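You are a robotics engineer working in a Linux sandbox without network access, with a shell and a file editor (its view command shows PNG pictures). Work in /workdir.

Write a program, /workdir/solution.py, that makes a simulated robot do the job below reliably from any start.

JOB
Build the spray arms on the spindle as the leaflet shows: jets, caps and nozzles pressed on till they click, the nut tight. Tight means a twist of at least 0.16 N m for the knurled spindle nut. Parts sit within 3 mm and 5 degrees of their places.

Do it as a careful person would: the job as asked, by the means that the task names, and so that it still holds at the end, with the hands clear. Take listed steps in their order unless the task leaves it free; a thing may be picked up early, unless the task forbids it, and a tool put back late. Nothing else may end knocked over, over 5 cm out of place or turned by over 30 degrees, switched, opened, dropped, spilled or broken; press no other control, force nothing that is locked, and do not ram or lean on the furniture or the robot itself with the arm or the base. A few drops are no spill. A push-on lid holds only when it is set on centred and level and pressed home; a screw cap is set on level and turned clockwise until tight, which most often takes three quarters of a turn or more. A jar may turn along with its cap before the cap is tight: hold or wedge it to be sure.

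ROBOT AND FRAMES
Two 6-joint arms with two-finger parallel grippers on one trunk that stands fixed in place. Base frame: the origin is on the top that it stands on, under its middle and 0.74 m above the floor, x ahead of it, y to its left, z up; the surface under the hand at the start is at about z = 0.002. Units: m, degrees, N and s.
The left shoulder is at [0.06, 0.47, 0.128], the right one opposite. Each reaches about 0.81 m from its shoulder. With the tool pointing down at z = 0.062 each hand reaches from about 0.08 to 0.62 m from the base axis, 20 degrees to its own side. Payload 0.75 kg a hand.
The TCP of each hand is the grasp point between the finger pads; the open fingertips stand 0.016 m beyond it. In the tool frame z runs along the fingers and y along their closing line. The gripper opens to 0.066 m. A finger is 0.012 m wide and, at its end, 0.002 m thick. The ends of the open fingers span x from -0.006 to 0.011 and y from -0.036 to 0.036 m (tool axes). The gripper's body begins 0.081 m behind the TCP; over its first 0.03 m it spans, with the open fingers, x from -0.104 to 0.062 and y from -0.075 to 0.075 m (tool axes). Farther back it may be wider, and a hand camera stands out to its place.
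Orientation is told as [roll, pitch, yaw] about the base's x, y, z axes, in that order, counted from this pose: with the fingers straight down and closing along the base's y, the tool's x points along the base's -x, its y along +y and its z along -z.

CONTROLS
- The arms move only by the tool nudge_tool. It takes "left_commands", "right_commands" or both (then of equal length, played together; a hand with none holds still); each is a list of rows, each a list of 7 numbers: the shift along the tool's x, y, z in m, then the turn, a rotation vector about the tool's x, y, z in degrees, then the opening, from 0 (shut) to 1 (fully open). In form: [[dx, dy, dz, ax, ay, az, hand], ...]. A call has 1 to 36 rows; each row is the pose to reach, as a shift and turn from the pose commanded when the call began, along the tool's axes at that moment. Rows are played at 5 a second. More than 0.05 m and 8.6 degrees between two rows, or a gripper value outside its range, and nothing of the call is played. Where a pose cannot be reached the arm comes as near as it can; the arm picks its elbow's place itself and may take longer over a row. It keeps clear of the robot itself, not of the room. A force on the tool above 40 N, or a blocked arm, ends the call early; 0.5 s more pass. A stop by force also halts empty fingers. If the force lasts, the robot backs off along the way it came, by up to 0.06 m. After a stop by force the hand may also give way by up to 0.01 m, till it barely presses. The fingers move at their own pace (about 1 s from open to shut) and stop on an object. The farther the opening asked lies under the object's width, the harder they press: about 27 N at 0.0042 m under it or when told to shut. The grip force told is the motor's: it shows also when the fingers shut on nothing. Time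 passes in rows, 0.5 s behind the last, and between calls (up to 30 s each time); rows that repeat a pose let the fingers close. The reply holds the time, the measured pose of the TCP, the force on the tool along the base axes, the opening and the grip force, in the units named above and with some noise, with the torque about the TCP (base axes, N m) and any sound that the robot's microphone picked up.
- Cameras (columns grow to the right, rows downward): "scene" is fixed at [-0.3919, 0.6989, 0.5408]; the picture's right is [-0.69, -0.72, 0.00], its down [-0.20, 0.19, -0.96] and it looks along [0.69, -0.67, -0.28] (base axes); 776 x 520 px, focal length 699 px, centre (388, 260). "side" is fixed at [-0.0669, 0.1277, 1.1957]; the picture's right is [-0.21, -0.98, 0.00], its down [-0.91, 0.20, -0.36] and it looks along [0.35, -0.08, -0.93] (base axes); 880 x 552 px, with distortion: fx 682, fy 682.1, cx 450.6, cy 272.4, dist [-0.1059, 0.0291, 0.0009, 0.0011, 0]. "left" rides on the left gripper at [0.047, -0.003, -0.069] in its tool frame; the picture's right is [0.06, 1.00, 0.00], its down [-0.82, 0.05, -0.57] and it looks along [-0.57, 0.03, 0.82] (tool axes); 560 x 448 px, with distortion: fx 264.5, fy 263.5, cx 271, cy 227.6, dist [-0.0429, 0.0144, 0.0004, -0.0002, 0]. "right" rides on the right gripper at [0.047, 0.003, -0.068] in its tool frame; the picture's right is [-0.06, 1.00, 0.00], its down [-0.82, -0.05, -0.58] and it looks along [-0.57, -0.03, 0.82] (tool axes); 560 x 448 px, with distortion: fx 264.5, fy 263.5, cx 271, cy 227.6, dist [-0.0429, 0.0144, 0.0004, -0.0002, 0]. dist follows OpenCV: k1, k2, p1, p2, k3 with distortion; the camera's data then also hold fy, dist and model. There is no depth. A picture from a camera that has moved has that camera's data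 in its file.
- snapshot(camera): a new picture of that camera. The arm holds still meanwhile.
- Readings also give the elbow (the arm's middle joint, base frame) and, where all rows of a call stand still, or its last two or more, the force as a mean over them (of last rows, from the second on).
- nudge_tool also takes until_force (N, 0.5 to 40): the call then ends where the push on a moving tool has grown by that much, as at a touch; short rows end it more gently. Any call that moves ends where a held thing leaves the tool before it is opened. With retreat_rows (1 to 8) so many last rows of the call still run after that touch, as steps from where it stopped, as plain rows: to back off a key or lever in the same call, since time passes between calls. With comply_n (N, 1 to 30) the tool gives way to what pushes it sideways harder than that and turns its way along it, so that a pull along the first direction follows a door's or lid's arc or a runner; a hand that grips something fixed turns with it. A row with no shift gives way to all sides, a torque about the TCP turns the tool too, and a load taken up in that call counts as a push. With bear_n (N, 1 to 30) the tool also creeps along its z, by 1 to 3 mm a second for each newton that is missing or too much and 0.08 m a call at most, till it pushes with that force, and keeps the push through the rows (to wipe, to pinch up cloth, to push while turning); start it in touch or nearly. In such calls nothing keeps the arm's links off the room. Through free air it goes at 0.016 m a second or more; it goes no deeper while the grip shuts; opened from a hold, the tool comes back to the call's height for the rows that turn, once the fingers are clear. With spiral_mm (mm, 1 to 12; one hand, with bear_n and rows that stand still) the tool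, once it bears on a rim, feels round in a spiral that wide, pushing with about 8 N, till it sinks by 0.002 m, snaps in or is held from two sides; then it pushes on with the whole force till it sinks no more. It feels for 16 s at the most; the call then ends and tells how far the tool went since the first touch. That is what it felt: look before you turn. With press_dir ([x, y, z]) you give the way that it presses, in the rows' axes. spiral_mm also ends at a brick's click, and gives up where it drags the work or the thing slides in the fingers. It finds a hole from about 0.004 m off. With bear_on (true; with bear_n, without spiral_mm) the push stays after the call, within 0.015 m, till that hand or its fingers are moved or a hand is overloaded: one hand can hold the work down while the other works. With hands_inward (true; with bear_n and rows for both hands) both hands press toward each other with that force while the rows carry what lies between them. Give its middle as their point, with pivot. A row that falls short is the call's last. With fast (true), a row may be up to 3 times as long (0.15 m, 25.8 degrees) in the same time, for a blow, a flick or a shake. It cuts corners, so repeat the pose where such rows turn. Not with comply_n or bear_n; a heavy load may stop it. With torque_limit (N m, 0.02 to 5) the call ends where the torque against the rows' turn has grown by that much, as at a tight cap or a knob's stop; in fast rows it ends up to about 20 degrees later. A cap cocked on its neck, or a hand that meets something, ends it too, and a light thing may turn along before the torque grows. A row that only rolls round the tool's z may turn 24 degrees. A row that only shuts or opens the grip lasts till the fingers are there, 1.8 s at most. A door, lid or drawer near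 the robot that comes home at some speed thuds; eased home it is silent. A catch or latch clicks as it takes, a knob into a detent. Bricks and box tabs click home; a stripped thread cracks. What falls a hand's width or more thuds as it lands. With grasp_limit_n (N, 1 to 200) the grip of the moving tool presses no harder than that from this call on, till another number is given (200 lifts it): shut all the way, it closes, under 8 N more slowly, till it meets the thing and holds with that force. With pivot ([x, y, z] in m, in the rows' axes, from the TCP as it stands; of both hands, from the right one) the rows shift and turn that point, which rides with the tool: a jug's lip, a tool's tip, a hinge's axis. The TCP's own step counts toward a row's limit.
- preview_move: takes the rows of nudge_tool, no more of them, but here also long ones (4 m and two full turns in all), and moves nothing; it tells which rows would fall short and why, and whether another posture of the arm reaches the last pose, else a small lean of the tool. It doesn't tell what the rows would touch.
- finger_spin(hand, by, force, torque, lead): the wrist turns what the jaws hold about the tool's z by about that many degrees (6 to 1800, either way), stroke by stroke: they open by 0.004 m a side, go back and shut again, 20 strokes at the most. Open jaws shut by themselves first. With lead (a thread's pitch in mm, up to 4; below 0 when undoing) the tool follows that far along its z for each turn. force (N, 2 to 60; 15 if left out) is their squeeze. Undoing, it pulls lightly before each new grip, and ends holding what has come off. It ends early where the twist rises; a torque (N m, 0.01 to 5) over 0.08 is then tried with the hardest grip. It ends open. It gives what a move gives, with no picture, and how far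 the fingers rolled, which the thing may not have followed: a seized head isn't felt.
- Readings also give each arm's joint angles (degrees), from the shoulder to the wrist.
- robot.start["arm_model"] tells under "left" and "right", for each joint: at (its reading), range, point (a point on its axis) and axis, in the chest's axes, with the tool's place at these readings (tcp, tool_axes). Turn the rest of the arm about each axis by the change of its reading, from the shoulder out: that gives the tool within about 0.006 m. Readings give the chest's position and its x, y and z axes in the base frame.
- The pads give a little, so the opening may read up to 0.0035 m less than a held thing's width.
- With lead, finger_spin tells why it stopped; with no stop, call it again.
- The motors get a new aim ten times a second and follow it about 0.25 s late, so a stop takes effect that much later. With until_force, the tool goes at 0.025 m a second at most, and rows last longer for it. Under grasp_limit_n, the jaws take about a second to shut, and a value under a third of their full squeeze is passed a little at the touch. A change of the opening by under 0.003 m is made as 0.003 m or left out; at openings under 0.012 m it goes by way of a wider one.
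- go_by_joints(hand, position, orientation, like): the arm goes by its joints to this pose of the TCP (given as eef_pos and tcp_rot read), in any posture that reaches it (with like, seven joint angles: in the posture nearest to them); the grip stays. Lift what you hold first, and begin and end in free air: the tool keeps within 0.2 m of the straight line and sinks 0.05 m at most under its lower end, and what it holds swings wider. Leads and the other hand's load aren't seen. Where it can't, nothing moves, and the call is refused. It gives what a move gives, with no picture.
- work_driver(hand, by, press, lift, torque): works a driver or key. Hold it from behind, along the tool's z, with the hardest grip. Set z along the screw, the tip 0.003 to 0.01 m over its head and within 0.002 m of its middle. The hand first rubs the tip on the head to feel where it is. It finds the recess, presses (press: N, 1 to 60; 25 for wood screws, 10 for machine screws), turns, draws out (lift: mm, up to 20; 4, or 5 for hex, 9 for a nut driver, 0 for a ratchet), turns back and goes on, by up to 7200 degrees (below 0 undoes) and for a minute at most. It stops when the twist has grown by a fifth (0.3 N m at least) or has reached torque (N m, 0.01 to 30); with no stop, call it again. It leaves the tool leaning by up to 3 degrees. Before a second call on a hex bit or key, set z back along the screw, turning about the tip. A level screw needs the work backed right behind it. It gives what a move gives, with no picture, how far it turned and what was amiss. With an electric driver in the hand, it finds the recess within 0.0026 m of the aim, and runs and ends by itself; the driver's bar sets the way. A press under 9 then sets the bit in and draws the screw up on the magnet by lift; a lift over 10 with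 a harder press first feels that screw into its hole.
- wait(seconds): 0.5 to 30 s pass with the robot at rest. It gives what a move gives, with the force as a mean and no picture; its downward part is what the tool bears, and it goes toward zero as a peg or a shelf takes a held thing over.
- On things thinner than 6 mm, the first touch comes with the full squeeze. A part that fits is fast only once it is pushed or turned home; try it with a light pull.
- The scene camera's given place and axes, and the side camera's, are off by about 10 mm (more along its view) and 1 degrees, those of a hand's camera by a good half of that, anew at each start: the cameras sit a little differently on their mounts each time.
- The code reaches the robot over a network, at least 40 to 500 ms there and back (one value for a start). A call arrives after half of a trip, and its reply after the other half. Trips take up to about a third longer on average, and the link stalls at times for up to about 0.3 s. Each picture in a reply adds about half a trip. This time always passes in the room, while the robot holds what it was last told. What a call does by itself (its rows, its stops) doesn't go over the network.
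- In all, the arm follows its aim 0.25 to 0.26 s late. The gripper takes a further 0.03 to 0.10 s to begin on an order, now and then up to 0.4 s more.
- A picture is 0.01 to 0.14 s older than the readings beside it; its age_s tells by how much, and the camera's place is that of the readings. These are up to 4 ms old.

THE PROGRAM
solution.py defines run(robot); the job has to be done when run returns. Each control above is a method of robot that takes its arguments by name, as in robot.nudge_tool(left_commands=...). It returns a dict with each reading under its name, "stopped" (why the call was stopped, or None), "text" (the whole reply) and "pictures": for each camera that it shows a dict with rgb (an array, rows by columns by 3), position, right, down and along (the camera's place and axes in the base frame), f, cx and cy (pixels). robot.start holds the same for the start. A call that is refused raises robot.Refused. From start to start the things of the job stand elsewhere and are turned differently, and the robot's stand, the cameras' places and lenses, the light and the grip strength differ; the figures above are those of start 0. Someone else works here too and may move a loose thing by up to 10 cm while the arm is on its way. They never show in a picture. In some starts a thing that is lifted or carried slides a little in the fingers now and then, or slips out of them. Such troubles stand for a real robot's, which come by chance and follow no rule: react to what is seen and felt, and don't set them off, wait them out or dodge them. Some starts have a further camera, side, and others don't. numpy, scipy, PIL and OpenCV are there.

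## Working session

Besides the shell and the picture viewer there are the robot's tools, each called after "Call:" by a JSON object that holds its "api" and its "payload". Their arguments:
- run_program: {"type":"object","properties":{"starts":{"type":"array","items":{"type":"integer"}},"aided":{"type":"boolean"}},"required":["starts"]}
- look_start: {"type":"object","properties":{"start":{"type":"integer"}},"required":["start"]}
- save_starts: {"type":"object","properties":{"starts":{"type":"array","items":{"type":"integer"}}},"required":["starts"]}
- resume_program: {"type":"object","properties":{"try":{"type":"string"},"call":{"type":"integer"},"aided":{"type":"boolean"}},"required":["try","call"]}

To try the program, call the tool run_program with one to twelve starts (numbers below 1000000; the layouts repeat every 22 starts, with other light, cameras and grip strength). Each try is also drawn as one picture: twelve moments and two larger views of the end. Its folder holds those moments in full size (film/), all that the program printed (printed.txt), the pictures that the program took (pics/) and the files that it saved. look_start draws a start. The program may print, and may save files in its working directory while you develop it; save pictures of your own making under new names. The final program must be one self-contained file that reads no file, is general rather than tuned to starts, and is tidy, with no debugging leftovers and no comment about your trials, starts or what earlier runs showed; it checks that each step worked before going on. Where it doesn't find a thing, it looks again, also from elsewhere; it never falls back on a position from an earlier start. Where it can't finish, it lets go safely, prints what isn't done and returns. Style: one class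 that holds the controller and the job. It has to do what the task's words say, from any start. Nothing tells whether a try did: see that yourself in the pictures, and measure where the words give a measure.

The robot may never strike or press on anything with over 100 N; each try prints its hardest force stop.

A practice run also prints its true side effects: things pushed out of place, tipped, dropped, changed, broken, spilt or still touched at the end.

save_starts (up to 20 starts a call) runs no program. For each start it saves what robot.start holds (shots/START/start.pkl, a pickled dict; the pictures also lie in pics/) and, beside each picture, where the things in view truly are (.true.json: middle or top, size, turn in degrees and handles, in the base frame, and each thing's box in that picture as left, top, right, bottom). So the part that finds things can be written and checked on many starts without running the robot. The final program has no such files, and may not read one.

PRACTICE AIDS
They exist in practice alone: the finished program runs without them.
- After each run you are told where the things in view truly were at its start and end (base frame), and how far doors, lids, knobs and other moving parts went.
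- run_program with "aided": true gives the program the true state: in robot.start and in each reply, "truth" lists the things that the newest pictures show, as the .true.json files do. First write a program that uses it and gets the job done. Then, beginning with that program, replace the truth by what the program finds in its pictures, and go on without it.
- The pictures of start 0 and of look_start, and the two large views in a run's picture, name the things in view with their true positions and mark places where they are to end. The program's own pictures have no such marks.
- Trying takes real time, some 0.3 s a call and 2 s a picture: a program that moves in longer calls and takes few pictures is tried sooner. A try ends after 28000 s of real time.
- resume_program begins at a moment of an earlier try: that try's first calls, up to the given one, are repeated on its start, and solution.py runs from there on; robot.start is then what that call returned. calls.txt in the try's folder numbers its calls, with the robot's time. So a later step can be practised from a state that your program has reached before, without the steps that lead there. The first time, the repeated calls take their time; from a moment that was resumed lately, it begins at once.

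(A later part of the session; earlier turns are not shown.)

```bash
cd /workdir && cat src/5_find.py src/6_plan.py src/7_survey.py
```

```text
# ---------------------------------------------------------------- the things of the job

def small_part(name, count, colour, grip, *shape):
    """A round part. Its colour is a hue (degrees) with a saturation, or a word; grip is how high the fingers' ends go."""
    return SimpleNamespace(name=name, count=count, colour=colour, grip=grip * MM, yaw=0.0, shape=list(shape), stubs=None,
                           radius=max(solid.a for solid in shape), height=max(solid.z1 for solid in shape))


def spray_arm(name, yaw, sag, bar, hub, top, stubs):
    """A bar along y with a hub, which the leaflet shows turned by yaw on the stand, where a press tips it by sag.

    Each stub is told by its distance from the hub, its radius, that of its mouth, and the part that goes on it.
    """
    fittings = {side * y * MM: part for y, _, _, part in stubs for side in (-1, 1)}
    stubs = {side * y * MM: [cone(bar.z1 / MM, top - 1.5, radius, y=side * y, rims=(True, False)), circle(top, mouth, y=side * y)]
             for y, radius, mouth, _ in stubs for side in (-1, 1)}
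    return SimpleNamespace(name=name, count=1, colour=None, grip=6 * MM, yaw=yaw * DEG, radius=hub.a, height=hub.z1,
                           sag=sag * DEG, bar=bar, stubs=stubs, stub_top=top * MM, fittings=fittings,
                           shape=[bar, hub, circle(hub.z1 / MM - 1, 6.1)] + sum(stubs.values(), []))


def tapered(radius, shoulder, top, top_radius, foot=0.0):
    return cone(foot, shoulder, radius, rims=(True, False)), cone(shoulder, top, radius, top_radius, rims=(False, True))


RING = small_part("bearing ring", 2, "white", 2.5, cone(1.1, 12, 16.9), circle(11.4, 6.15))
SLEEVE = small_part("spacer sleeve", 1, "black", 4, cone(1.1, 22, 11.85), circle(21.3, 6.25))
WASHER = small_part("thrust washer", 1, (29, 0.9), 2, cone(0.9, 8, 15), circle(7.5, 6.15))
CAP = small_part("flushing cap", 2, (150, 0.6), 3, *tapered(10.9, 14.6, 16.7, 9.8))
DRIVE_JET = small_part("drive jet", 2, (62, 0.78), 3.5, *tapered(8.4, 12.5, 18, 5), circle(18, 1.9))
WASH_JET = small_part("wash jet", 4, (-77, 0.78), 3.5, *DRIVE_JET.shape)
NOZZLE = small_part("rinse nozzle", 4, (96, 0.58), 3, *tapered(7, 10.4, 17.2, 4), circle(17.2, 0.95))
NUT = small_part("spindle nut", 1, "black", 8, cone(0, 7, 10.5), *tapered(15.6, 19.9, 22.1, 14.1, foot=7))
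WASH_ARM = spray_arm("wash arm", 0, 0.6, box(0.4, 16.7, 13.8, 161.3), cone(0, 25.6, 21.8), 26,
                     [(146, 5.8, 4.3, CAP), (112, 4.1, 2.2, DRIVE_JET), (80, 4.1, 2.2, WASH_JET), (48, 4.1, 2.2, WASH_JET)])
RINSE_ARM = spray_arm("rinse arm", 90, 2.2, box(0.2, 14.1, 7.8, 115), cone(0, 29.8, 17.7), 23.7,
                      [(100, 3.35, 1.3, NOZZLE), (55, 3.35, 1.3, NOZZLE)])
STAND = SimpleNamespace(name="stand", count=1, colour=None, radius=70 * MM, height=0.0, shape=[
    box(0, 7.1, 44, 54.6), box(0, 5.1, 14.4, 144.7), box(5, 50.5, 11.8, 9.6, y=130.1), box(5, 50.5, 11.8, 9.6, y=-130.1),
    cone(7, 14, 27.6, 20.7, rims=(True, False)), cone(14, 39.4, 20.7, rims=(False, True)), cone(39.4, 151.4, 5.8),
    cone(151.4, 164, 3.9, rims=(False, False)), circle(165.1, 3)])
KINDS = [WASH_ARM, RINSE_ARM, RING, WASHER, NUT, SLEEVE, CAP, DRIVE_JET, WASH_JET, NOZZLE]
COLLAR_TOP, SHAFT_TOP, SPINDLE_TOP = 40 * MM, 154 * MM, 166 * MM


def thing(kind, place, shape=None, step=4 * MM):
    shape = shape or kind.shape
    return SimpleNamespace(kind=kind, place=place, shape=shape, points=surface(shape, step), fittings={})


def cloud(things):
    return np.vstack([carry(item.place, item.points) for item in things])


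def shifted(shape, y, z):
    return [SimpleNamespace(**{**vars(solid), "y": solid.y + y, "z0": solid.z0 + z, "z1": solid.z1 + z}) for solid in shape]


def fitted_shape(kind, fittings):
    """An arm's shape with parts on its stubs; fittings tells their kinds by the stubs' places."""
    return kind.shape[:3] + [solid for y, stub in kind.stubs.items()
                             for solid in (shifted(fittings[y].shape, y, kind.bar.z1 + 1.2 * MM) if y in fittings else stub)]


def pressed(arm, y):
    """The place that an arm on the spindle takes under a press on its stub at y."""
    edge = np.array([0, np.sign(y) * arm.kind.radius, arm.kind.height / 2])
    return arm.place @ pose(edge, turn([-np.sign(y) * arm.kind.sag, 0, 0])) @ pose(-edge)


def middle(part):
    return carry(part.place, part.kind.height / 2 * UP)


def tilt(place):
    return np.arccos(np.clip(place[2, 2], -1, 1))


# ---------------------------------------------------------------- finding things on the bench

CELL = 2 * MM
BENCH = np.stack(np.meshgrid(np.arange(0, 0.68, CELL), np.arange(-0.64, 0.22, CELL), [12 * MM], indexing="ij"), -1)[:, :, 0]
FREE_BENCH = (np.linalg.norm(BENCH - SHOULDERS["right"] * [1, 1, 0], axis=2) > 0.11) & (np.linalg.norm(BENCH, axis=2) > 0.07)


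def doubts(x, y, z, tilt=0.01, yaw=0.01):
    """For fit_shape, from mm and degrees."""
    return np.array([x * MM, y * MM, z * MM, tilt * DEG, tilt * DEG, yaw * DEG])


def bench_picture(views, covers):
    """The bench from straight above: for each cell, the median colour over the views that show it (else not a number)."""
    layers = np.empty((len(views), *BENCH.shape), np.float32)
    for layer, view in zip(layers, views):
        blocked = view.fingers.copy()
        for cover in covers:
            for solid in cover.shape:
                if cover.place[2, 3] + solid.z1 > 35 * MM:
                    blot(blocked, view, solid, cover.place)
        pixels, shown = project(view, BENCH)
        rays = BENCH - view.camera[:3, 3]
        shown &= (sample(blocked, pixels) == 0) & (rays[..., 2] < -0.5 * np.linalg.norm(rays, axis=2))
        layer[:] = np.where(shown[..., None], sample(view.lab, pixels), np.nan)
    layers.sort(axis=0)
    count = np.isfinite(layers).sum(0, keepdims=True)
    return (np.take_along_axis(layers, (count - 1) // 2, 0) + np.take_along_axis(layers, count // 2, 0))[0] / 2


def saturations(lab):
    """Hue and saturation as a complex number, which shadows hardly change."""
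    return lab[..., 1] / (lab[..., 0] + 16) + 1j * (lab[..., 2] / (lab[..., 0] + 16))


def likeness(lab, colour):
    """How well Lab colours match a part's, from 0 to 1."""
    tint = saturations(lab)
    if isinstance(colour, str):
        shade = (lab[..., 0] - 35) / 60 if colour == "white" else (55 - lab[..., 0]) / 22
        return np.nan_to_num(np.clip(shade, 0, 1) * np.exp(-(np.abs(tint) / 0.18) ** 4))
    tint = tint * np.exp(-1j * colour[0] * DEG) / colour[1]
    return np.nan_to_num(np.exp(-(np.minimum(tint.real - 1, 0) / 0.45) ** 4 - (np.angle(tint) / (17 * DEG)) ** 4))


def peaks(score, count, least):
    """The cells of a score's highest peaks."""
    cells = np.argwhere((score == maximum_filter(score, 11)) & (score > least))
    return [tuple(cell) for cell in cells[np.argsort(-score[tuple(cells.T)])[:count]]]


def spots_by_colour(picture, kind):
    """Where a patch of a round part's colour and size stands out."""
    away = np.hypot(*np.mgrid[-13:14, -13:14]) * CELL
    inside = (away < 0.85 * kind.radius) & (away > 7 * MM if kind is RING else True)
    outside = (away > kind.radius + 2 * MM) & (away < kind.radius + 8 * MM)
    bore = away < 4 * MM if kind is RING else outside
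    score = cv2.filter2D(likeness(picture, kind.colour), -1, inside / inside.sum() - 0.5 * (outside / outside.sum() + bore / bore.sum()))
    return [pose(BENCH[cell] * [1, 1, 0]) for cell in peaks(score * FREE_BENCH, kind.count + 10, 0.08)]


def spots_by_outline(picture, kind):
    """Where, and turned how, the edges run as those of a long thing do."""
    slopes = cv2.Sobel(picture, -1, 0, 1) + 1j * cv2.Sobel(picture, -1, 1, 0)
    field = np.nan_to_num((slopes ** 2).sum(2))
    field /= np.abs(field) + 30 ** 2
    field = [cv2.GaussianBlur(half, None, 1) for half in (field.real, field.imag)]
    points, tangents = outline(kind.shape[:3], 10 * UP, 4 * MM)
    yaws, scores = np.arange(-90, 90, 2.5) * DEG, []
    for yaw in yaws:
        cells = np.round(points @ turn(yaw * UP).T / CELL).astype(int) + 85
        pattern = np.zeros((171, 171), complex)
        pattern[cells[:, 0], cells[:, 1]] = -((tangents[:, 0] + 1j * tangents[:, 1]) * np.exp(1j * yaw)) ** 2 / len(points)
        scores.append(cv2.filter2D(field[0], -1, pattern.real) + cv2.filter2D(field[1], -1, pattern.imag))
    best = np.argmax(scores, 0)
    return [pose(BENCH[cell] * [1, 1, 0], turn(yaws[best[cell]] * UP)) for cell in peaks(np.max(scores, 0), 6, 0.1)]


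def colour_share(views, kind, place, covers=()):
    """How much of a placed part shows its colour."""
    if kind.colour is None:
        return 1.0
    angles = np.arange(12) * 30 * DEG
    points = carry(place, [[0.7 * kind.radius * np.cos(angle), 0.7 * kind.radius * np.sin(angle), share * kind.height]
                           for angle in angles for share in (0.5, 0.8)])
    shares = []
    for view in views:
        pixels, shown = project(view, points)
        shown &= uncovered(view, points, pixels, covers)
        shares += list(likeness(sample(view.lab, pixels[None])[0], kind.colour)[shown])
    return np.mean(shares) if len(shares) >= 8 else 0.0


def nearest_views(views, point, count=6):
    """The views that show a point from nearest."""
    shown = []
    for view in views:
        pixel, inside = project(view, point[None])
        if inside[0] and not sample(view.fingers, pixel[None])[0, 0]:
            shown.append(view)
    return sorted(shown, key=lambda view: np.linalg.norm(view.camera[:3, 3] - point))[:count]


def locate(views, kind, place, span, covers):
    """The true place of a thing that lies within span of a guess, and how sure that is, from 0 to 1."""
    place = slide_shape(views, kind.shape, place, span, covers)
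    if kind.colour is None:
        return fit_shape(views, kind.shape, place, doubts(2, 2, 2, tilt=0.5, yaw=3), (6, 4, 2.5, 1.5), covers)
    doubt = doubts(2, 2, 1, tilt=5, yaw=15 if 45 * DEG < tilt(place) < 135 * DEG else 0.01)
    place, share = fit_shape(views, kind.shape, place, doubt, (4, 2.5, 1.5, 1.5), covers)
    return place, share * min(1.0, 2 * colour_share(views, kind, place, covers))


def ways_to_lie(kind, spot):
    """The places that a fallen part may have at a spot: on its head, or on its side."""
    ways = [] if kind in (RING, WASHER, SLEEVE) else [pose(spot + kind.height * UP, DOWNWARD)]
    for yaw in np.arange(0, 360, 30) * DEG:
        rotation = turn(yaw * UP) @ turn([0, -np.pi / 2, 0])
        ways.append(pose(spot + kind.radius * UP - rotation[:, 2] * kind.height / 2, rotation))
    return ways


def sightings(views, picture, kind, covers, fallen=False):
    """The places where a thing of that kind seems to be, each with a score from 0 to 1, the best first."""
    found = []
    for spot in (spots_by_colour if kind.colour else spots_by_outline)(picture, kind):
        near = nearest_views(views, spot[:3, 3] + 10 * MM * UP, 4 if fallen else 6)
        ways = [spot] + (ways_to_lie(kind, spot[:3, 3]) if fallen and kind.colour else [])
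        place, score = max((locate(near, kind, way, 15 * MM, covers) for way in ways), key=lambda result: result[1])
        found.append((score * min(1.0, 0.5 + 0.25 * len(near)), place))
    found.sort(key=lambda sighting: -sighting[0])
    return [(score, place) for k, (score, place) in enumerate(found)
            if all(flat_distance(place[:3, 3], other[:3, 3]) > kind.radius for _, other in found[:k])]


# ---------------------------------------------------------------- keeping clear

# The hand, in mm along the tool's axes; "back" counts from the fingers' ends.
FINGER_BACK, FINGER_FRONT, FINGER_REAR, FINGER_THICKNESS = np.array([[0, 55, 70, 89], [-1, -20, -27, -27], [9.5, 24, 30, 30],
                                                                     [2.5, 20, 23, 30]]) * MM
HAND_BLOCKS = np.array([[[-32, -78, 89], [32, 78, 135]], [[35, -18, 78], [64, 18, 120]],
                        [[-106, -28, 103], [0, 28, 180]], [[-35, -35, 135], [35, 35, 240]]]) * MM
ROBOT_BASES = np.vstack([surface([cone(0, 12, 108), cone(12, 90, 72)], 6 * MM) + SHOULDERS["right"] * [1, 1, 0],
                         surface([cone(0, 100, 48), cone(100, 300, 25, x=-15)], 6 * MM)])


def leaflet(points, eye):
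    """A slab in the place of the printed sheet that stands among these points, facing the eye; a list of one, or of none."""
    points = points[(points[:, 2] > 0.04) & (points[:, 2] < 0.4) & (np.linalg.norm(points - eye, axis=1) < 1.1)]
    if len(points) < 200:
        return []
    trios = points[np.random.default_rng(0).integers(len(points), size=(200, 3))]
    normals = np.cross(trios[:, 1] - trios[:, 0], trios[:, 2] - trios[:, 0]) + 1e-12
    normals /= np.linalg.norm(normals, axis=1, keepdims=True)
    within = np.abs(normals @ points.T - (normals * trios[:, 0]).sum(1, keepdims=True)) < 2 * MM
    sheet = points[within[np.argmax(within.sum(1) * (np.abs(normals[:, 2]) < 0.9))]]
    sheet = sheet[cKDTree(sheet).query(sheet, 15)[0][:, -1] < 20 * MM]
    if len(sheet) < 100:
        return []
    normal = np.linalg.svd(sheet - sheet.mean(0), full_matrices=False)[2][2]
    normal *= np.sign(normal @ (eye - sheet[0]))
    level = np.cross(UP, normal) / np.linalg.norm(np.cross(UP, normal))
    frame = pose(sheet.mean(0), np.array([level, np.cross(normal, level), normal]).T)
    low, high = np.percentile(carry(inverse(frame), sheet)[:, :2] / MM, [0.2, 99.8], axis=0) + [[-16, 0], [16, 25]]
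    low[1] = -frame[2, 3] / frame[2, 1] / MM
    return [thing(None, frame, [box(-25, 1, *(high - low) / 2, *(high + low) / 2)], 7 * MM)]


def clutter(picture, known):
    """Points over the brightly coloured patches of the bench that belong to none of the known points."""
    coloured = cv2.erode(np.uint8(np.nan_to_num(np.abs(saturations(picture))) > 0.45), np.ones((2, 2)))[::2, ::2] > 0
    cells = BENCH[::2, ::2][coloured]
    cells = cells[cKDTree(known[:, :2]).query(cells[:, :2])[0] > 14 * MM]
    return np.vstack([cells, cells + 18 * MM * UP])


def plain_cells(picture, centre):
    """The cells of the bench that lie well within the even surface round a point."""
    colours = np.nan_to_num(picture)
    usual = np.median(colours[np.linalg.norm(BENCH - centre, axis=2) < 0.13], axis=0)
    plain = np.linalg.norm((colours - usual) * [0.4, 1, 1], axis=2) < 8
    return BENCH[cv2.distanceTransform(np.uint8(plain), cv2.DIST_L2, 3) * CELL > 22 * MM][::5] * [1, 1, 0]


def block_gap(points, low, high):
    """Distance of the nearest point from a block; below zero inside it."""
    beyond = np.maximum(low - points, points - high)
    return (np.linalg.norm(np.maximum(beyond, 0), axis=1) + np.minimum(beyond.max(1), 0)).min(initial=1.0)


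def hand_gap(points, tool, opening):
    """How far the hand at this pose keeps from the points, and its body from the bench."""
    local = carry(inverse(tool), points) * [1, 1, -1] + TIPS[2] * UP
    local = local[np.abs(local - 0.1 * UP).max(1) < 0.15]
    front, rear, thickness = (np.interp(local[:, 2], FINGER_BACK, size) for size in (FINGER_FRONT, FINGER_REAR, FINGER_THICKNESS))
    zero = 0 * front
    finger = block_gap(np.c_[local[:, 0], np.abs(local[:, 1]) - opening / 2, local[:, 2]],
                       np.c_[front, zero, zero], np.c_[rear, thickness, zero + FINGER_BACK[-1]])
    lowest = carry(tool, np.array([[-106, 0, -88], [64, 0, -61]]) * MM)[:, 2].min()
    return min(finger, lowest, *(block_gap(local, *block) for block in HAND_BLOCKS))


def forearm_gap(points, base, joints):
    elbow, wrist = carry(base, chain(joints)[1][[2, 4]])
    shares = np.clip((points - elbow) @ (wrist - elbow) / FOREARM ** 2, 0, 1)
    return np.linalg.norm(points - elbow - shares[:, None] * (wrist - elbow), axis=1).min(initial=1.0) - 30 * MM


# ---------------------------------------------------------------- controller and job

# Where the hand looks over the bench from: x, y, z of its fingers' ends (m), yaw and lean (degrees).
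SURVEY = [(0.22, -0.47, 0.24, 0, -10), (0.32, -0.50, 0.22, 0, 0), (0.36, -0.47, 0.15, 15, 30), (0.42, -0.48, 0.22, 10, 10),
          (0.38, -0.42, 0.22, 80, 0), (0.32, -0.45, 0.25, 45, 15), (0.44, -0.36, 0.22, 0, 10), (0.30, -0.36, 0.30, -20, 15),
          (0.18, -0.33, 0.22, 0, -10), (0.10, -0.29, 0.23, 30, -5), (0.12, -0.20, 0.22, 0, -10), (0.24, -0.22, 0.23, 0, 0),
          (0.33, -0.22, 0.23, 0, 0), (0.30, -0.25, 0.33, 0, 25), (0.43, -0.22, 0.23, 10, 12), (0.36, -0.14, 0.23, -75, 0),
          (0.33, -0.10, 0.24, -45, 15), (0.41, -0.08, 0.21, 15, 20), (0.41, -0.06, 0.16, -10, 25), (0.38, -0.02, 0.20, 50, 22),
          (0.30, 0.02, 0.20, 55, 20), (0.31, -0.06, 0.21, 0, 5), (0.22, -0.06, 0.21, 0, 0), (0.15, -0.10, 0.21, 0, -5),
          (0.20, -0.16, 0.23, 100, 0), (0.25, -0.30, 0.23, 150, 0)]
SURVEYS = {"right": SURVEY,
           "left": [(x, -y, max(z, 0.2), -yaw, lean) for x, y, z, yaw, lean in SURVEY[1:8] + SURVEY[11:23]]
           + [(0.20, -0.04, 0.22, -55, 15), (0.26, -0.07, 0.21, -75, 25), (0.33, -0.05, 0.21, -90, 20)]}

# What the leaflet puts on the spindle, from below.
STACK = [RING, WASH_ARM, SLEEVE, RING, RINSE_ARM, WASHER]
SURE = 0.5  # the score from which a thing counts as seen
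PADS = TIPS - 4 * MM * UP  # the middle of the grip, in the tool frame


def seat_height(count):
    """How high the stack is with so many parts."""
    return COLLAR_TOP + sum(round(kind.height, 3) for kind in STACK[:count])


def crosswise(kind, place):
    """Whether a part at that place in the tool's frame is an arm that runs between the fingers."""
    return bool(kind.stubs) and abs(place[1, 1]) < 0.7


def centred_in_fingers(kind, place):
    """A part's place in the tool's frame, once the fingers have closed on it."""
    axis = place[:3, 2] * [1, 0, 1] / np.hypot(place[0, 2], place[2, 2])
    centre = carry(place, kind.height / 2 * UP) * [1, 0, 1] + [0, 0.7 * MM, 0]
    rotation = np.array([np.cross([0, 1, 0], axis), [0, 1, 0], axis]).T
    return pose(centre - axis * kind.height / 2, rotation @ turn(np.pi / 2 * crosswise(kind, place) * UP))
```

```bash
cd /workdir && cat src/8_control.py
```

```text
class Builder:
    """Drives one of the robot's arms, finds the parts with its camera and builds them up."""

    def __init__(self, robot, side):
        self.robot, self.side, self.shoulder, self.helper = robot, side, SHOULDERS[side], None
        self.base, self.offsets, self.flex = pose(self.shoulder), np.zeros(6), np.zeros(6)
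        self.lags = np.array([[-0.14, -0.12, -0.94, -0.24, -0.26, -0.2], [0.1, -0.14, -0.08, 0.22, 0.25, 0.18]]) * DEG
        self.opening = FULL_OPENING
        self.clicks = 0
        self.note(robot.start)
        picture = robot.start["pictures"][side]
        axes = Rotation.from_matrix(np.array([picture["right"], picture["down"], picture["along"]]).T).as_matrix()
        self.mount = self.told_mount = inverse(self.tool) @ pose(picture["position"], axes)
        self.aim = self.joints
        self.stand, self.held = None, None  # the place of what is held is told in the tool's frame
        self.loose, self.stack, self.fixed, self.planned = [], [], [], []
        self.lost_at, self.failed_grips, self.faults = self.tips, [], []
        self.clutter, self.free_spots = ROBOT_BASES, np.zeros((0, 3))

    # ------------------------------------------------------------ state of the arm

    def note(self, reply):
        """Take in the readings of a reply."""
        self.reply = reply
        rotation = Rotation.from_euler("xyz", self.reading("tcp_rot"), degrees=True).as_matrix() @ DOWNWARD
        self.joints = joint_angles(pose(self.reading("eef_pos") - self.shoulder, rotation))
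        self.width = self.reading("gripper_width")
        self.clicks += sum("snap" in line or "click" in line for line in reply["text"].splitlines() if line.startswith("heard"))

    def reading(self, name):
        return self.reply[f"{self.side}_{name}"]

    def true_pose(self, joints):
        return self.base @ chain(joints + self.offsets + self.flex * own_weight(joints))[0]

    def joints_for(self, tool):
        joints = joint_angles(inverse(self.base) @ tool) - self.offsets
        return joints - self.flex * own_weight(joints)

    def reaches(self, tool):
        joints = self.joints_for(tool)
        return np.all(joints > JOINT_RANGE[0]) and np.all(joints < JOINT_RANGE[1])

    @property
    def tool(self):
        return self.true_pose(self.joints)

    @property
    def tips(self):
        return carry(self.tool, TIPS)

    def friction_band(self, joints):
        """How far a joint's aim has to lead for the joint to turn backward, and forward."""
        band = self.lags.copy()
        band[0, 1] -= 0.28 * DEG * own_weight(joints)[1]
        return band

    # ------------------------------------------------------------ moving

    def rows(self, aims):
        """The rows that lead to these joint aims, as an argument for the robot."""
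        shifts = [inverse(chain(self.aim)[0]) @ chain(aim)[0] for aim in aims]
        rows = [[*shift[:3, 3], *turn_vector(shift[:3, :3]) / DEG, min(self.opening / FULL_OPENING, 1)] for shift in shifts]
        return {f"{self.side}_commands": np.array(rows).tolist()}

    def play(self, aims):
        """Lead the motors through these joint aims; False if the robot stopped the move."""
        steps = []
        for before, after in zip([self.aim] + aims, aims):
            step = inverse(chain(before)[0]) @ chain(after)[0]
            count = int(max(np.linalg.norm(step[:3, 3]) / (45 * MM), np.linalg.norm(turn_vector(step[:3, :3])) / (8 * DEG))) + 1
            steps += list(np.linspace(before, after, count + 1)[1:])
        while steps:
            batch, steps = steps[:36], steps[36:]
            self.note(self.robot.nudge_tool(**self.rows(batch)))
            self.aim = batch[-1]
            stopped = self.reply["stopped"] or "out of reach" in self.reply["text"]
            if self.held and not self.opening and not self.grips():
                raise Trouble(f"the {self.held.kind.name} has slipped out of the fingers")
            if stopped:
                debug("STOP", stopped, self.reading("ft_force"))
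                self.relax()
                return False
        return True

    def grips(self):
        return self.width > min(2 * self.held.kind.radius, self.held.kind.height) - 4 * MM

    def relax(self):
        """Set the motors' aim anew, so that the arm rests where it is."""
        self.aim = self.joints + self.friction_band(self.joints).mean(0)
        tool = chain(self.aim)[0]
        angles = Rotation.from_matrix(tool[:3, :3] @ DOWNWARD).as_euler("xyz", degrees=True)
        try:
            self.note(self.robot.go_by_joints(hand=self.side, position=(tool[:3, 3] + self.shoulder).tolist(),
                                              orientation=angles.tolist(), like=self.reading("joint angles")))
        except self.robot.Refused:
            debug("RELAX REFUSED")
            self.aim = self.joints

    def path(self, start, goal, pace):
        """Joint angles that take the fingers' ends along a straight line, easing in and out."""
        first, last = self.joints_for(start), self.joints_for(goal)
        ends = carry(start, TIPS), carry(goal, TIPS)
        swing = max(np.abs(last - first).max(), np.linalg.norm(turn_vector(start[:3, :3].T @ goal[:3, :3])))
        count = int(1.25 * max(np.linalg.norm(ends[1] - ends[0]) / pace, swing / (7 * DEG))) + 1
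        shares = np.arange(1, count + 1) / count
        result = []
        for share in shares - np.sin(2 * np.pi * shares) / (10 * np.pi):
            rotation = self.true_pose(first + share * (last - first))[:3, :3]
            result.append(self.joints_for(pose(ends[0] + share * (ends[1] - ends[0]) - rotation @ TIPS, rotation)))
        return result

    def move(self, *goals, pace=30 * MM):
        """Go through poses of the tool, leading each joint by what its friction and load take."""
        lead, joints, aims, last = self.aim - self.joints, self.joints, [], np.zeros(6)
        for start, goal in zip((self.tool,) + goals, goals):
            for ahead in self.path(start, goal, pace):
                change, band = ahead - joints, self.friction_band(ahead)
                lead = lead + np.clip(np.abs(change) / (0.05 * DEG), 0, 1) * (np.where(change > 0, band[1], band[0]) - lead)
                joints, last = ahead, change if np.abs(change).max() > 0.01 * DEG else last
                aims.append(joints + lead)
        if not self.play(aims):
            raise Trouble("the hand met something")
        for joint in np.flatnonzero(np.abs(last) > 0.3 * DEG):
            self.lags[int(last[joint] > 0), joint] += 0.1 * np.clip(joints[joint] - self.joints[joint], -0.5 * DEG, 0.5 * DEG)

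    def settle(self, goal, sideways=2 * MM, upright=2.5 * MM):
        """Come down to a pose, and correct till the fingers' ends are that near it."""
        target, bias = carry(goal, TIPS), np.zeros(3)
        self.move(goal, goal, pace=7 * MM)
        for _ in range(9):
            aside, above = np.linalg.norm(self.miss(TIPS, target)), self.tips[2] - target[2]
            debug("    settle", (self.tips - target) / MM)
            if aside > 4 * MM or above < -upright - 0.4 * MM:
                bias += 0.5 * (target - self.tips)
                self.move(*[lifted(goal, 12 * MM)] * 2, *[pose(bias) @ goal] * 2, pace=4 * MM)
            elif aside > sideways:
                self.slacken()
                self.trim(TIPS, target, 0.7 * sideways)
            elif above < upright or self.sink(above):
                return
        if np.linalg.norm(self.tips - target) > upright + 2 * MM:
            raise Trouble("the hand does not get to its place")

    def slopes(self, point):
        """How a point of the tool moves with each joint."""
        return self.base[:3, :3] @ point_slopes(self.joints + self.offsets, point)

    def miss(self, point, goal):
        """By how much a point of the tool would miss a goal if the shoulder alone lowered it."""
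        gap, arc = goal - carry(self.tool, point), self.slopes(point)[:, 1]
        return (gap - arc * gap[2] / arc[2])[:2]

    def slacken(self):
        """Aim waist, shoulder and elbow at where they are, so that their friction holds them."""
        band = self.friction_band(self.joints)
        lead = np.r_[band[:, 0].mean(), band[1, 1] - 0.4 * DEG, band[:, 2].mean()]
        self.play([np.r_[self.joints[:3] + lead, self.aim[3:]]])

    def trim(self, point, goal, within):
        """Bring a point of the tool over a goal with the wrist alone, shaking its joints free of their friction."""
        for _ in range(6):
            gap = self.miss(point, goal)
            if np.linalg.norm(gap) < within:
                return True
            slopes, band = self.slopes(point)[:2, 3:5], self.friction_band(self.joints)
            change = np.linalg.solve(slopes, gap)
            loose = np.r_[0, 0, 0, np.abs(change) * np.linalg.norm(slopes, axis=0) > 0.6 * within, 0]
            rest = np.where(loose, self.joints + band.mean(0) + np.r_[0, 0, 0, change, 0], self.aim)
            rest[1] = min(self.aim[1], self.joints[1] + band[1, 1] - 0.4 * DEG)
            self.play([rest + loose * swing * DEG for swing in (0.55, -0.45, 0.35, -0.27, 0.19, -0.1, 0)])
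        return False

    def sink(self, depth):
        """Lower the hand with the shoulder alone, so that it keeps its line; True if something holds it up."""
        lever, free = -self.slopes(TIPS)[2, 1], self.friction_band(self.joints)[1, 1]
        start, count = max(self.aim[1], self.joints[1] + free - 0.1 * DEG), int(depth / (2.6 * MM)) + 1
        aims = [np.r_[self.aim[0], start + depth * k / count / lever, self.aim[2:]] for k in range(1, count + 1)]
        self.play(aims + aims[-1:])
        return self.aim[1] - self.joints[1] - free > 0.5 * DEG

    def wiggle(self, angle):
        """Lead the fingers' ends round a small circle with the wrist."""
        self.play([self.aim + angle * np.r_[0, 0, 0, np.cos(phase), np.sin(phase), 0] for phase in np.arange(9) * 60 * DEG] + [self.aim])

    def bear(self, line, force):
        """Push with about that force (N) straight down the line through a pose; False if the robot stopped it."""
        joints = self.joints_for(lifted(line, self.tips[2] - carry(line, TIPS)[2]))
        band = self.friction_band(joints)
        aim = joints + band.mean(0) - force * self.slopes(TIPS)[2] / STIFFNESS
        aim[1] += (band[1, 1] - band[0, 1]) / 2
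        return self.play([(self.aim + aim) / 2, aim, aim])

    def roll(self, angle, step, **limits):
        """Turn the last joint alone to an angle, by that much a row; False if the twist stopped it."""
        count = min(int(abs(angle - self.aim[5]) / step) + 1, 36)
        rows = [[0, 0, 0, 0, 0, turned / DEG, min(self.opening / FULL_OPENING, 1)]
                for turned in np.linspace(0, angle - self.aim[5], count + 1)[1:].tolist()]
        self.note(self.robot.nudge_tool(**{f"{self.side}_commands": rows}, **limits))
        self.aim = np.r_[self.aim[:5], angle]
        return not self.reply["stopped"]

    def set_fingers(self, opening):
        self.opening = opening
        self.play([self.aim])

    # ------------------------------------------------------------ looking

    def look(self):
        """A view through the hand's camera, once the arm has come to rest."""
        self.note(self.robot.wait(seconds=0.5))
        picture = self.robot.snapshot(camera=self.side)["pictures"][self.side]
        rgb = np.ascontiguousarray(picture["rgb"])
        lens = np.array([[picture["f"], 0, picture["cx"]], [0, picture.get("fy", picture["f"]), picture["cy"]], [0, 0, 1]])
        view = SimpleNamespace(rgb=rgb, lab=cv2.cvtColor(rgb.astype(np.float32) / 255, cv2.COLOR_RGB2Lab), lens=lens,
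                               dist=np.array(picture.get("dist", np.zeros(5)), float), joints=self.joints, width=self.width)
        self.placed(view)
        for solid in self.held.shape if self.held else ():
            blot(view.fingers, view, solid, self.tool @ self.held.place)
        view.fingers = cv2.dilate(view.fingers, np.ones((5, 5), np.uint8)) if self.held else view.fingers
        return view

    def placed(self, view):
        """Give a view its camera's place as it is known by now."""
        view.camera, view.fingers = self.true_pose(view.joints) @ self.mount, finger_mask(view, self.mount)
        return view

    def from_hand(self, view):
        """The view, told in the tool's frame."""
        return SimpleNamespace(**{**vars(view), "camera": self.mount, "fingers": finger_mask(view, self.mount)})
```

```bash
cd /workdir && sed -n 1,370p src/9_job.py
```

```text
    def tour(self, stops, turned=0.0):
        """Views from stops of the survey, with the hand turned by some more degrees."""
        views, self.opening = [], FULL_OPENING
        for x, y, z, yaw, lean in stops:
            goal = hand_pose(np.array([x, y, z]), (yaw + turned) * DEG, lean * DEG)
            if self.stand is None:
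                self.move(goal)
            else:
                self.travel(self.pulled_in(goal))
            views.append(self.look())
        return views

    def calibrate(self, views):
        """Find the joints' offsets and the camera's seat with which the views agree; returns the points that they share."""
        matches = matched_rays(views)
        if not matches:
            return np.zeros((0, 3))
        doubt = np.r_[np.array([2, 2, 3, 3, 3, 0.1, 0.1, 0.7, 0.7, 0.7]) * DEG, [8 * MM] * 3]

        def cameras(state):
            state = state * doubt
            self.offsets, self.flex = np.r_[0, state[:5]], np.r_[0, state[5:7], 0, 0, 0]
            self.mount = pose(self.told_mount[:3, 3] + state[10:], turn(state[7:10]) @ self.told_mount[:3, :3])
            return np.array([self.true_pose(view.joints) @ self.mount for view in views])

        state, pixel = np.zeros(len(doubt)), 1 / views[0].lens[0, 0]
        for scale in np.geomspace(30, 0.4, 16):
            gaps = ray_gaps(cameras(state), *matches) / pixel
            slopes = np.array([ray_gaps(cameras(state + 1e-4 * unit), *matches) / pixel - gaps for unit in np.eye(len(state))]).T / 1e-4
            step = 0 * state
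            for _ in range(3):
                pull = 1 / (1 + ((gaps + slopes @ step) / scale) ** 2) ** 2 / max(scale, 1) ** 2
                step = -np.linalg.solve(slopes.T @ (slopes * pull[:, None]) + np.eye(len(state)), slopes.T @ (pull * gaps) + state)
            state += step
        return meeting_points(cameras(state), *matches)

    def get_bearings(self):
        """Calibrate, then find the stand, by which the frame is set, and the leaflet; returns the views."""
        views = []
        for turned in (0, 20, -20):
            views += self.tour(SURVEYS[self.side], turned)
            points = self.calibrate(views)
            views = [self.placed(view) for view in views]
            found = sightings(views, bench_picture(views, []), STAND, [])
            if len(points) > 1000 and found and found[0][0] > SURE:
                break
        else:
            raise Hopeless("the stand is not to be seen")
        place = found[0][1]
        place = fit_shape(nearest_views(views, carry(place, 0.05 * UP), 16), STAND.shape, place, doubts(2, 2, 2, 1, 1), (3, 2, 1.5))[0]
        if self.stand is None:
            self.stand = thing(STAND, pose(place[:3, 3] * [1, 1, 0], turn(wrapped(heading(place), np.pi) * UP)))
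            self.fixed.append(self.stand)
        half_turns = round((heading(self.stand.place) - heading(place)) / np.pi)
        levelling = self.stand.place @ inverse(place @ pose(rotation=turn(half_turns * np.pi * UP)))
        self.base, points = levelling @ self.base, carry(levelling, points)
        self.fixed += leaflet(points[cKDTree(cloud(self.fixed)).query(points)[0] > 20 * MM], self.shoulder)
        debug("bearings", found[0][0], len(points), place, self.offsets / DEG, self.mount[:3, 3] / MM, *[item.place for item in self.fixed])
        return [self.placed(view) for view in views]

    def find_all(self):
        views = self.get_bearings()
        self.planned = [thing(kind, self.on_spindle(seat_height(k), kind.yaw), fitted_shape(kind, kind.fittings))
                        for k, kind in enumerate(STACK) if kind.stubs]
        picture = self.take_stock(views, KINDS)
        self.clutter = np.vstack([ROBOT_BASES, clutter(picture, cloud(self.fixed + self.loose))])
        self.free_spots = plain_cells(picture, self.stand.place[:3, 3])
        debug("missing", [kind.name for kind in KINDS if self.missing(kind)].__repr__())

    def missing(self, kind):
        """How many parts of a kind are not accounted for."""
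        kinds = [item.kind for item in self.loose + self.stack] + [used for item in self.stack for used in item.fittings.values()]
        return kind.count - sum(other is kind for other in kinds)

    def take_stock(self, views, kinds, fallen=False):
        """Add the missing parts that the views show to the loose things; returns the picture of the bench."""
        covers = self.fixed + self.stack
        picture = bench_picture(views, covers)
        for kind in kinds:
            for score, place in sightings(views, picture, kind, covers, fallen) if self.missing(kind) else ():
                part = thing(kind, place)
                alone = all(flat_distance(middle(part), middle(other)) > 0.7 * (kind.radius + other.kind.radius) for other in self.loose)
                if score > SURE and alone and self.missing(kind):
                    self.loose.append(part)
                    debug("found", kind.name, score, place)
        return picture

    def search(self, kind):
        """Look for the missing parts of a kind, first where one was last missed, then all over the bench and from other sides."""
        around = sorted(SURVEY, key=lambda stop: flat_distance(stop, self.lost_at))[:7]
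        for stops, turned in (([stop for stop in SURVEY if stop in around], 0), (SURVEY, 0), (SURVEY, -35), (SURVEY, 35)):
            if self.missing(kind):
                self.take_stock(self.tour(stops, turned), [kind], fallen=True)

    # ------------------------------------------------------------ planning moves

    def obstacles(self, *without):
        return np.vstack([self.clutter, cloud([item for item in self.fixed + self.stack + self.loose
                                               if not any(item is other for other in without)])])

    def room(self, points, tool, opening):
        """How far arm, hand and load keep from the points at this pose."""
        gap = min(hand_gap(points, tool, opening), forearm_gap(points, self.base, self.joints_for(tool)))
        if self.held:
            gap = min(gap, block_gap(carry(inverse(tool @ self.held.place), points), self.held.points.min(0), self.held.points.max(0)))
        return gap

    def pulled_in(self, tool):
        """The pose, shifted toward the shoulder as far as it takes to reach it."""
        inward = (self.shoulder - tool[:3, 3]) * [1, 1, 0]
        poses = (pose(share * inward) @ tool for share in np.arange(0, 0.4, 0.01))
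        return next((near for near in poses if self.reaches(near)), tool)

    def at_level(self, tool, level):
        return self.pulled_in(lifted(tool, level - carry(tool, TIPS)[2]))

    def travel(self, goal):
        """Go up, across and down to a pose, no higher than it takes to keep clear."""
        points, opening = self.obstacles(), self.width if self.held else max(self.opening, self.width)
        lowest, upright_gap, routes = max(self.tips[2], carry(goal, TIPS)[2]), 1.0, []
        for level in [lowest] + [level for level in np.arange(0.07, 0.28, 0.025) if level > lowest]:
            ends = [self.at_level(end, level) for end in (self.tool, goal)]
            way = [ends[0]] + [self.true_pose(joints) for joints in self.path(*ends, 15 * MM)]
            gaps = [self.room(points, tool, opening) for tool in way]
            upright_gap = min(upright_gap, gaps[0], gaps[-1])
            by_base = min(flat_distance(carry(tool, TIPS), self.shoulder) for tool in way) < 0.19
            gap = min(min(gaps), upright_gap + 12 * MM, level - 0.1 if by_base else 1.0)
            routes.append((gap - 0.02 * level, ends))
            if gap > 14 * MM:
                break
        gap, ends = max(routes, key=lambda route: route[0])
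        if gap < -5 * MM:
            raise Trouble("there is no free way for the hand")
        stops = [self.tool] + ends + [goal]
        self.move(*[stop for before, stop in zip(stops, stops[1:]) if np.abs(stop - before).max() > 1e-4] or [goal])

    def clear_of_robot(self, way):
        """Whether the robot's own check lets the hand come down through these poses, with a little to spare."""
        inward = min(((base - way[0][:3, 3]) * [1, 1, 0] for base in (self.shoulder, UP)), key=np.linalg.norm)
        if np.linalg.norm(inward) > 0.24:
            return True
        ends = [self.at_level(end, 0.2) for end in (self.tool, way[0])]
        aims = [self.joints_for(ends[0])] + self.path(*ends, 1.0)[::-1][::3][::-1]
        aims += [self.joints_for(pose(0.04 * inward) @ tool) for tool in way[::-1]]
        return "short" not in self.robot.preview_move(**self.rows(aims))["text"]

    def best_choice(self, choices, opening, *without):
        """Of (cost, pose of the tool, ...) choices, the cheapest once tight room and a stretched arm count too; or None."""
        points = self.obstacles(*without)
        queue = sorted((choice[0], k, False) for k, choice in enumerate(choices))
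        while queue:
            cost, k, weighed = heapq.heappop(queue)
            way = [lifted(choices[k][1], height * MM) for height in (0, 15, 30, 45)]
            if weighed and self.clear_of_robot(way):
                return cost, *choices[k][1:]
            if not weighed and self.reaches(way[0]) and self.reaches(way[-1]):
                near = points[np.linalg.norm(points - way[0][:3, 3], axis=1) < 0.5]
                joints = self.joints_for(way[0])
                gap = min(min(hand_gap(near, step, opening) for step in way), forearm_gap(near, self.base, joints))
                failures = sum(np.abs(way[0] - other)[:3].max(0) @ [1, 1, 1, 20] < 0.7 for other in self.failed_grips)
                stretch = max(0, 55 - joints[2] / DEG)
                if gap > -1 * MM:
                    heapq.heappush(queue, (cost + max(0, 7 - gap / MM) ** 2 + 3 * failures + stretch / 2, k, True))
        return None

    def grip_pose(self, part, yaw, lean):
        """The tool's pose for taking a part; the nut is held on the wrist's own axis."""
        kind, rotation, centre = part.kind, hand_pose(UP, yaw, lean)[:3, :3], middle(part)
        if tilt(part.place) < 45 * DEG:
            over_bar = kind.stubs and not crosswise(kind, rotation.T @ part.place[:3, :3])
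            grip = kind.bar.z1 + 2.5 * MM if over_bar else kind.grip
            centre = carry(part.place, (grip + 4 * MM + 2 * MM * abs(np.sin(lean))) * UP)
        return pose(centre - rotation @ (PADS * [kind is not NUT, 1, 1]), rotation)

    def plan_grip(self, part):
        """Yaw, lean and opening for taking a part, or None.

        An arm is best taken deep, beside its bar; a fallen part with the lean that helps most to stand it up.
        """
        kind, axis, upright = part.kind, part.place[:3, 2], tilt(part.place) < 45 * DEG
        yaws = np.arange(-170, 181, 10) * DEG
        if kind.stubs:
            ways = [(heading(part.place) + side * DEG, lean * DEG) for side in range(-180, 181, 90) for lean in range(0, 36, 5)]
        elif upright:
            ways = [(yaw, lean * DEG) for yaw in yaws for lean in (0, 12, 20, 28, 35, 40, 45, -12, -22)]
        else:
            yaws = yaws if tilt(part.place) > 135 * DEG else [np.arctan2(-axis[1], -axis[0])]
            ways = [(yaw, lean * DEG) for yaw in yaws for lean in (45, 38, 30, 15, 0)]
            ways += [(wrapped(yaw + np.pi), -lean * DEG) for yaw in yaws for lean in (35, 28, 15, 0)]
        choices = [(abs(yaw) / (30 * DEG) + (8 * (lean != 0) + abs(lean) / (3 * DEG) if upright else 45 - abs(lean) / DEG)
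                    + (20 * abs(np.cos(yaw - heading(part.place))) if kind.stubs else 0), self.grip_pose(part, yaw, lean), yaw, lean)
                   for yaw, lean in ways]
        plans = []
        for extra, spare in ((0, 16 * MM), (5, 9 * MM)):
            best = None if plans and plans[0][0] < extra else self.best_choice(choices, 2 * kind.radius + spare, part)
            if best:
                plans.append((best[0] + extra, *best[2:], 2 * kind.radius + spare))
        return min(plans)[1:] if plans else None

    # ------------------------------------------------------------ taking and setting down

    def forget(self, part):
        self.loose[:], self.lost_at = [item for item in self.loose if item is not part], middle(part)

    def pick(self, part, plan):
        """Take a loose part, looking at it all the way down."""
        kind, (yaw, lean, self.opening) = part.kind, plan
        debug("pick", kind.name, part.place, yaw / DEG, lean / DEG, self.opening / MM)
        self.failed_grips.append(self.grip_pose(part, yaw, lean))
        self.travel(lifted(self.grip_pose(part, yaw, lean), 45 * MM))
        views, covers, doubt = [], self.fixed + self.stack, doubts(1, 1, 1, tilt=2, yaw=1)
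        for height, within in ((22 * MM, 2.5 * MM), (0.0, 1.3 * MM), (None, None)):
            views.append(self.look())
            if len(views) == 1:
                place, score = locate(views, kind, part.place, 10 * MM, covers)
            else:
                place, score = fit_shape(views[-1:], kind.shape, part.place, doubt, (3, 2, 1.5), covers)
            debug("  seen", score, place)
            if score < (0.4 if len(views) == 1 else 0.3):
                self.forget(part)
                raise Trouble(f"the {kind.name} is no longer where it was")
            if kind.stubs or 45 * DEG < tilt(place) < 135 * DEG:
                yaw += wrapped(heading(place) - heading(part.place))
            part.place = fit_shape(views, kind.shape, place, doubt, (2, 1.5), covers)[0]
            if height is not None:
                self.settle(lifted(self.grip_pose(part, yaw, lean), height), within, within)
        debug("  at grip", (self.tips - carry(self.grip_pose(part, yaw, lean), TIPS)) / MM)
        self.set_fingers(0)
        self.forget(part)
        if abs(self.width - 2 * kind.radius) > 4 * MM:
            raise Trouble(f"the fingers missed the {kind.name}")
        part.home, part.place = part.place, centred_in_fingers(kind, inverse(self.tool) @ part.place)
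        part.gripped, part.share = fit_shape([self.from_hand(self.look())], kind.shape, part.place,
                                             doubts(0.7, 0.7, 0.3, tilt=0.7, yaw=2 if kind.stubs else 0.01), (4, 2.5, 1.5, 1.5), pivot=PADS)
        debug("  gripped", part.share, part.gripped[:3, 3] / MM, part.gripped[:3, 2] / DEG, (part.gripped - part.place)[:3, 3] / MM)
        part.place, self.held = part.gripped, part
        self.move(lifted(self.tool, 35 * MM), pace=15 * MM)
        self.check_grip(self.look())
        self.failed_grips.pop()

    def check_grip(self, view):
        """See how the held part sits between the fingers, where it may have slid or tipped."""
        held, view = self.held, self.from_hand(view)
        doubt = np.array([0.15 * MM, 0.7 * MM, 2.5 * MM, 0.5 * DEG, 4 * DEG, (2 if held.kind.stubs else 0.01) * DEG])

        def fit(angle, slide, across=0):
            start = pose(PADS, turn([0, angle * DEG, 0])) @ pose(np.array([across, 0, slide]) * MM - PADS) @ held.gripped
            place, share = fit_shape([view], held.shape, start, doubt, (5, 3, 2, 1.5), pivot=PADS)
            return share - 0.002 * abs(angle) - 0.004 * np.hypot(slide, 3 * across), place

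        share, place = fit(0, 0)
        if share < 0.8 * held.share:
            angles = np.array([0, -10, 10, -22, 22, -36, 36]) * (0.3 if crosswise(held.kind, held.gripped) else 1)
            fits = [fit(angle, slide) for angle in angles for slide in (0, 3, -3, 6, -6, 9, -9)]
            fits += [fit(0, slide, across) for slide in (0, 3) for across in (-3, -1.5, 1.5, 3)]
            share, place = max(fits, key=lambda result: result[0])
            debug("  SHIFT", share, (place[:3, 3] - held.gripped[:3, 3]) / MM, place[:3, 2] / DEG)
            if share < 0.3:
                raise Trouble(f"the {held.kind.name} does not sit right in the fingers")
        held.place = place
        debug("  held", share, held.place[:3, 3] / MM, held.place[:3, 2] / DEG, self.width / MM)

    def sits_straight(self):
        held = self.held
        return bool(held.kind.stubs) or (tilt(pose(rotation=DOWNWARD) @ held.place) < 5.5 * DEG
                                         and abs(held.place[2, 3] - TIPS[2] - held.kind.grip - 0.5 * MM) < 3.5 * MM)

    def expect_straight(self, view):
        self.check_grip(view)
        if not self.sits_straight():
            raise Trouble(f"the {self.held.kind.name} has shifted in the fingers")

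    def holding_at(self, place):
        """The tool's pose that gives the held part this place."""
        return place @ inverse(self.held.place)

    def let_go(self, spare):
        part, self.held = self.held, None
        self.set_fingers(min(self.width + spare, FULL_OPENING))
        part.place = self.tool @ part.place
        return part

    def ways_to_set_down(self):
        """For one free spot after the other, the (cost, pose of the tool) choices that leave the held part there."""
        held = self.held
        if held.kind.stubs:
            yield [(0, self.holding_at(held.home @ pose(0.5 * MM * UP, turn(side * UP)))) for side in (0, np.pi)]
            return
        points = np.vstack([self.obstacles(), cloud(self.planned)])
        spots = self.free_spots[cKDTree(points[:, :2]).query(self.free_spots[:, :2])[0] > held.kind.radius + 25 * MM]
        spots = sorted(spots, key=lambda spot: flat_distance(spot, self.tips) + 2 * abs(flat_distance(spot, SHOULDERS["right"]) - 0.35))
        slant = np.arctan2(-held.place[0, 2], -held.place[2, 2])
        lean = np.clip(slant if abs(slant) < 100 * DEG else slant - np.sign(slant) * np.pi / 2, -32 * DEG, 42 * DEG)
        for spot in spots[::4]:
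            if self.reaches(hand_pose(spot + 0.05 * UP)) and hand_gap(points, hand_pose(spot), 2 * held.kind.radius + 16 * MM) > 12 * MM:
                choices = []
                for yaw in np.arange(-90, 151, 30) * DEG:
                    tool = hand_pose(spot, yaw, lean)
                    part = carry(tool @ held.place, held.points)
                    lowest = min(part[:, 2].min(), carry(tool, TIPS + [[-5 * MM, 0, 0], [5 * MM, 0, 0]])[:, 2].min() - 1 * MM)
                    choices.append((abs(yaw), pose([*(spot - part.mean(0))[:2], 0.5 * MM - lowest]) @ tool))
                yield choices

    def set_down(self):
        """Leave the held part on a free spot of the mat, as upright as the hand can."""
        kind = self.held.kind
        bests = (self.best_choice(choices, self.width + 12 * MM) for choices in self.ways_to_set_down())
        tool = next((best[1] for best in bests if best and (best[0] < 3 or kind.stubs)), None)
        if tool is None:
            raise Trouble(f"there is no free spot for the {kind.name}")
        debug("set down", tool @ self.held.place, tool)
        self.travel(lifted(tool, 25 * MM))
        self.settle(lifted(tool, 7 * MM), 3 * MM)
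        self.move(tool, pace=3 * MM)
        part = self.let_go(12 * MM)
        self.lost_at = middle(part)
        self.move(lifted(self.tool, 40 * MM), pace=15 * MM)
        spot, view = middle(part) * [1, 1, 0], self.look()
        ways = [pose(spot, turn(heading(part.place) * UP))] + (ways_to_lie(kind, spot) if tilt(part.place) > 10 * DEG else [])
        part.place, score = max((locate([view], kind, way, 12 * MM, []) for way in ways), key=lambda result: result[1])
        debug("  left", score, part.place)
        if score > 0.4:
            self.loose.append(part)

    def fetch(self, kind):
        """Get a part of that kind into the hand, sitting straight in the fingers."""
        for _ in range(5):
            self.search(kind)
            parts = [item for item in self.loose if item.kind is kind]
            if not parts:
                raise Hopeless(f"no {kind.name} is to be seen")
            plan = self.plan_grip(parts[-1])
            if not plan:
                self.call_helper(parts[-1])
                continue
            self.pick(parts[-1], plan)
            if self.sits_straight():
                return
            self.set_down()
        raise Trouble(f"the {kind.name} will not sit straight in the fingers")

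    def relocate(self, part):
        """Move a loose part to a free spot."""
        plan = any(item is part for item in self.loose) and self.plan_grip(part)
        if plan:
            self.pick(part, plan)
            self.set_down()

    def call_helper(self, part):
        """Have the left hand bring a part that the right one cannot take."""
        self.withdraw()
        helper = self.helper or Builder(self.robot, "left")
        for shared in ("stand", "fixed", "planned", "loose", "stack", "clutter", "free_spots"):
            setattr(helper, shared, getattr(self, shared))
        helper.relax()
        if self.helper or helper.attempt(helper.get_bearings, 2):
            self.helper = helper
            helper.attempt(partial(helper.relocate, part), 4)
        helper.attempt(helper.withdraw, 3)
        self.lost_at = middle(part)
        if any(item is part for item in self.loose) and not self.plan_grip(part):
            self.forget(part)
            raise Trouble(f"the {part.kind.name} is out of reach")

    def make_room(self):
        """Move the parts that the hand could not take straight once the arms are on the spindle, or not at all."""
        for part in [item for item in self.loose if not item.kind.stubs]:
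            points = cloud([self.stand] + self.planned[:1 + (part.kind in (NOZZLE, WASHER, NUT))])
            tools = (self.grip_pose(part, yaw * DEG, 0.0) for yaw in range(-120, 181, 20))
```

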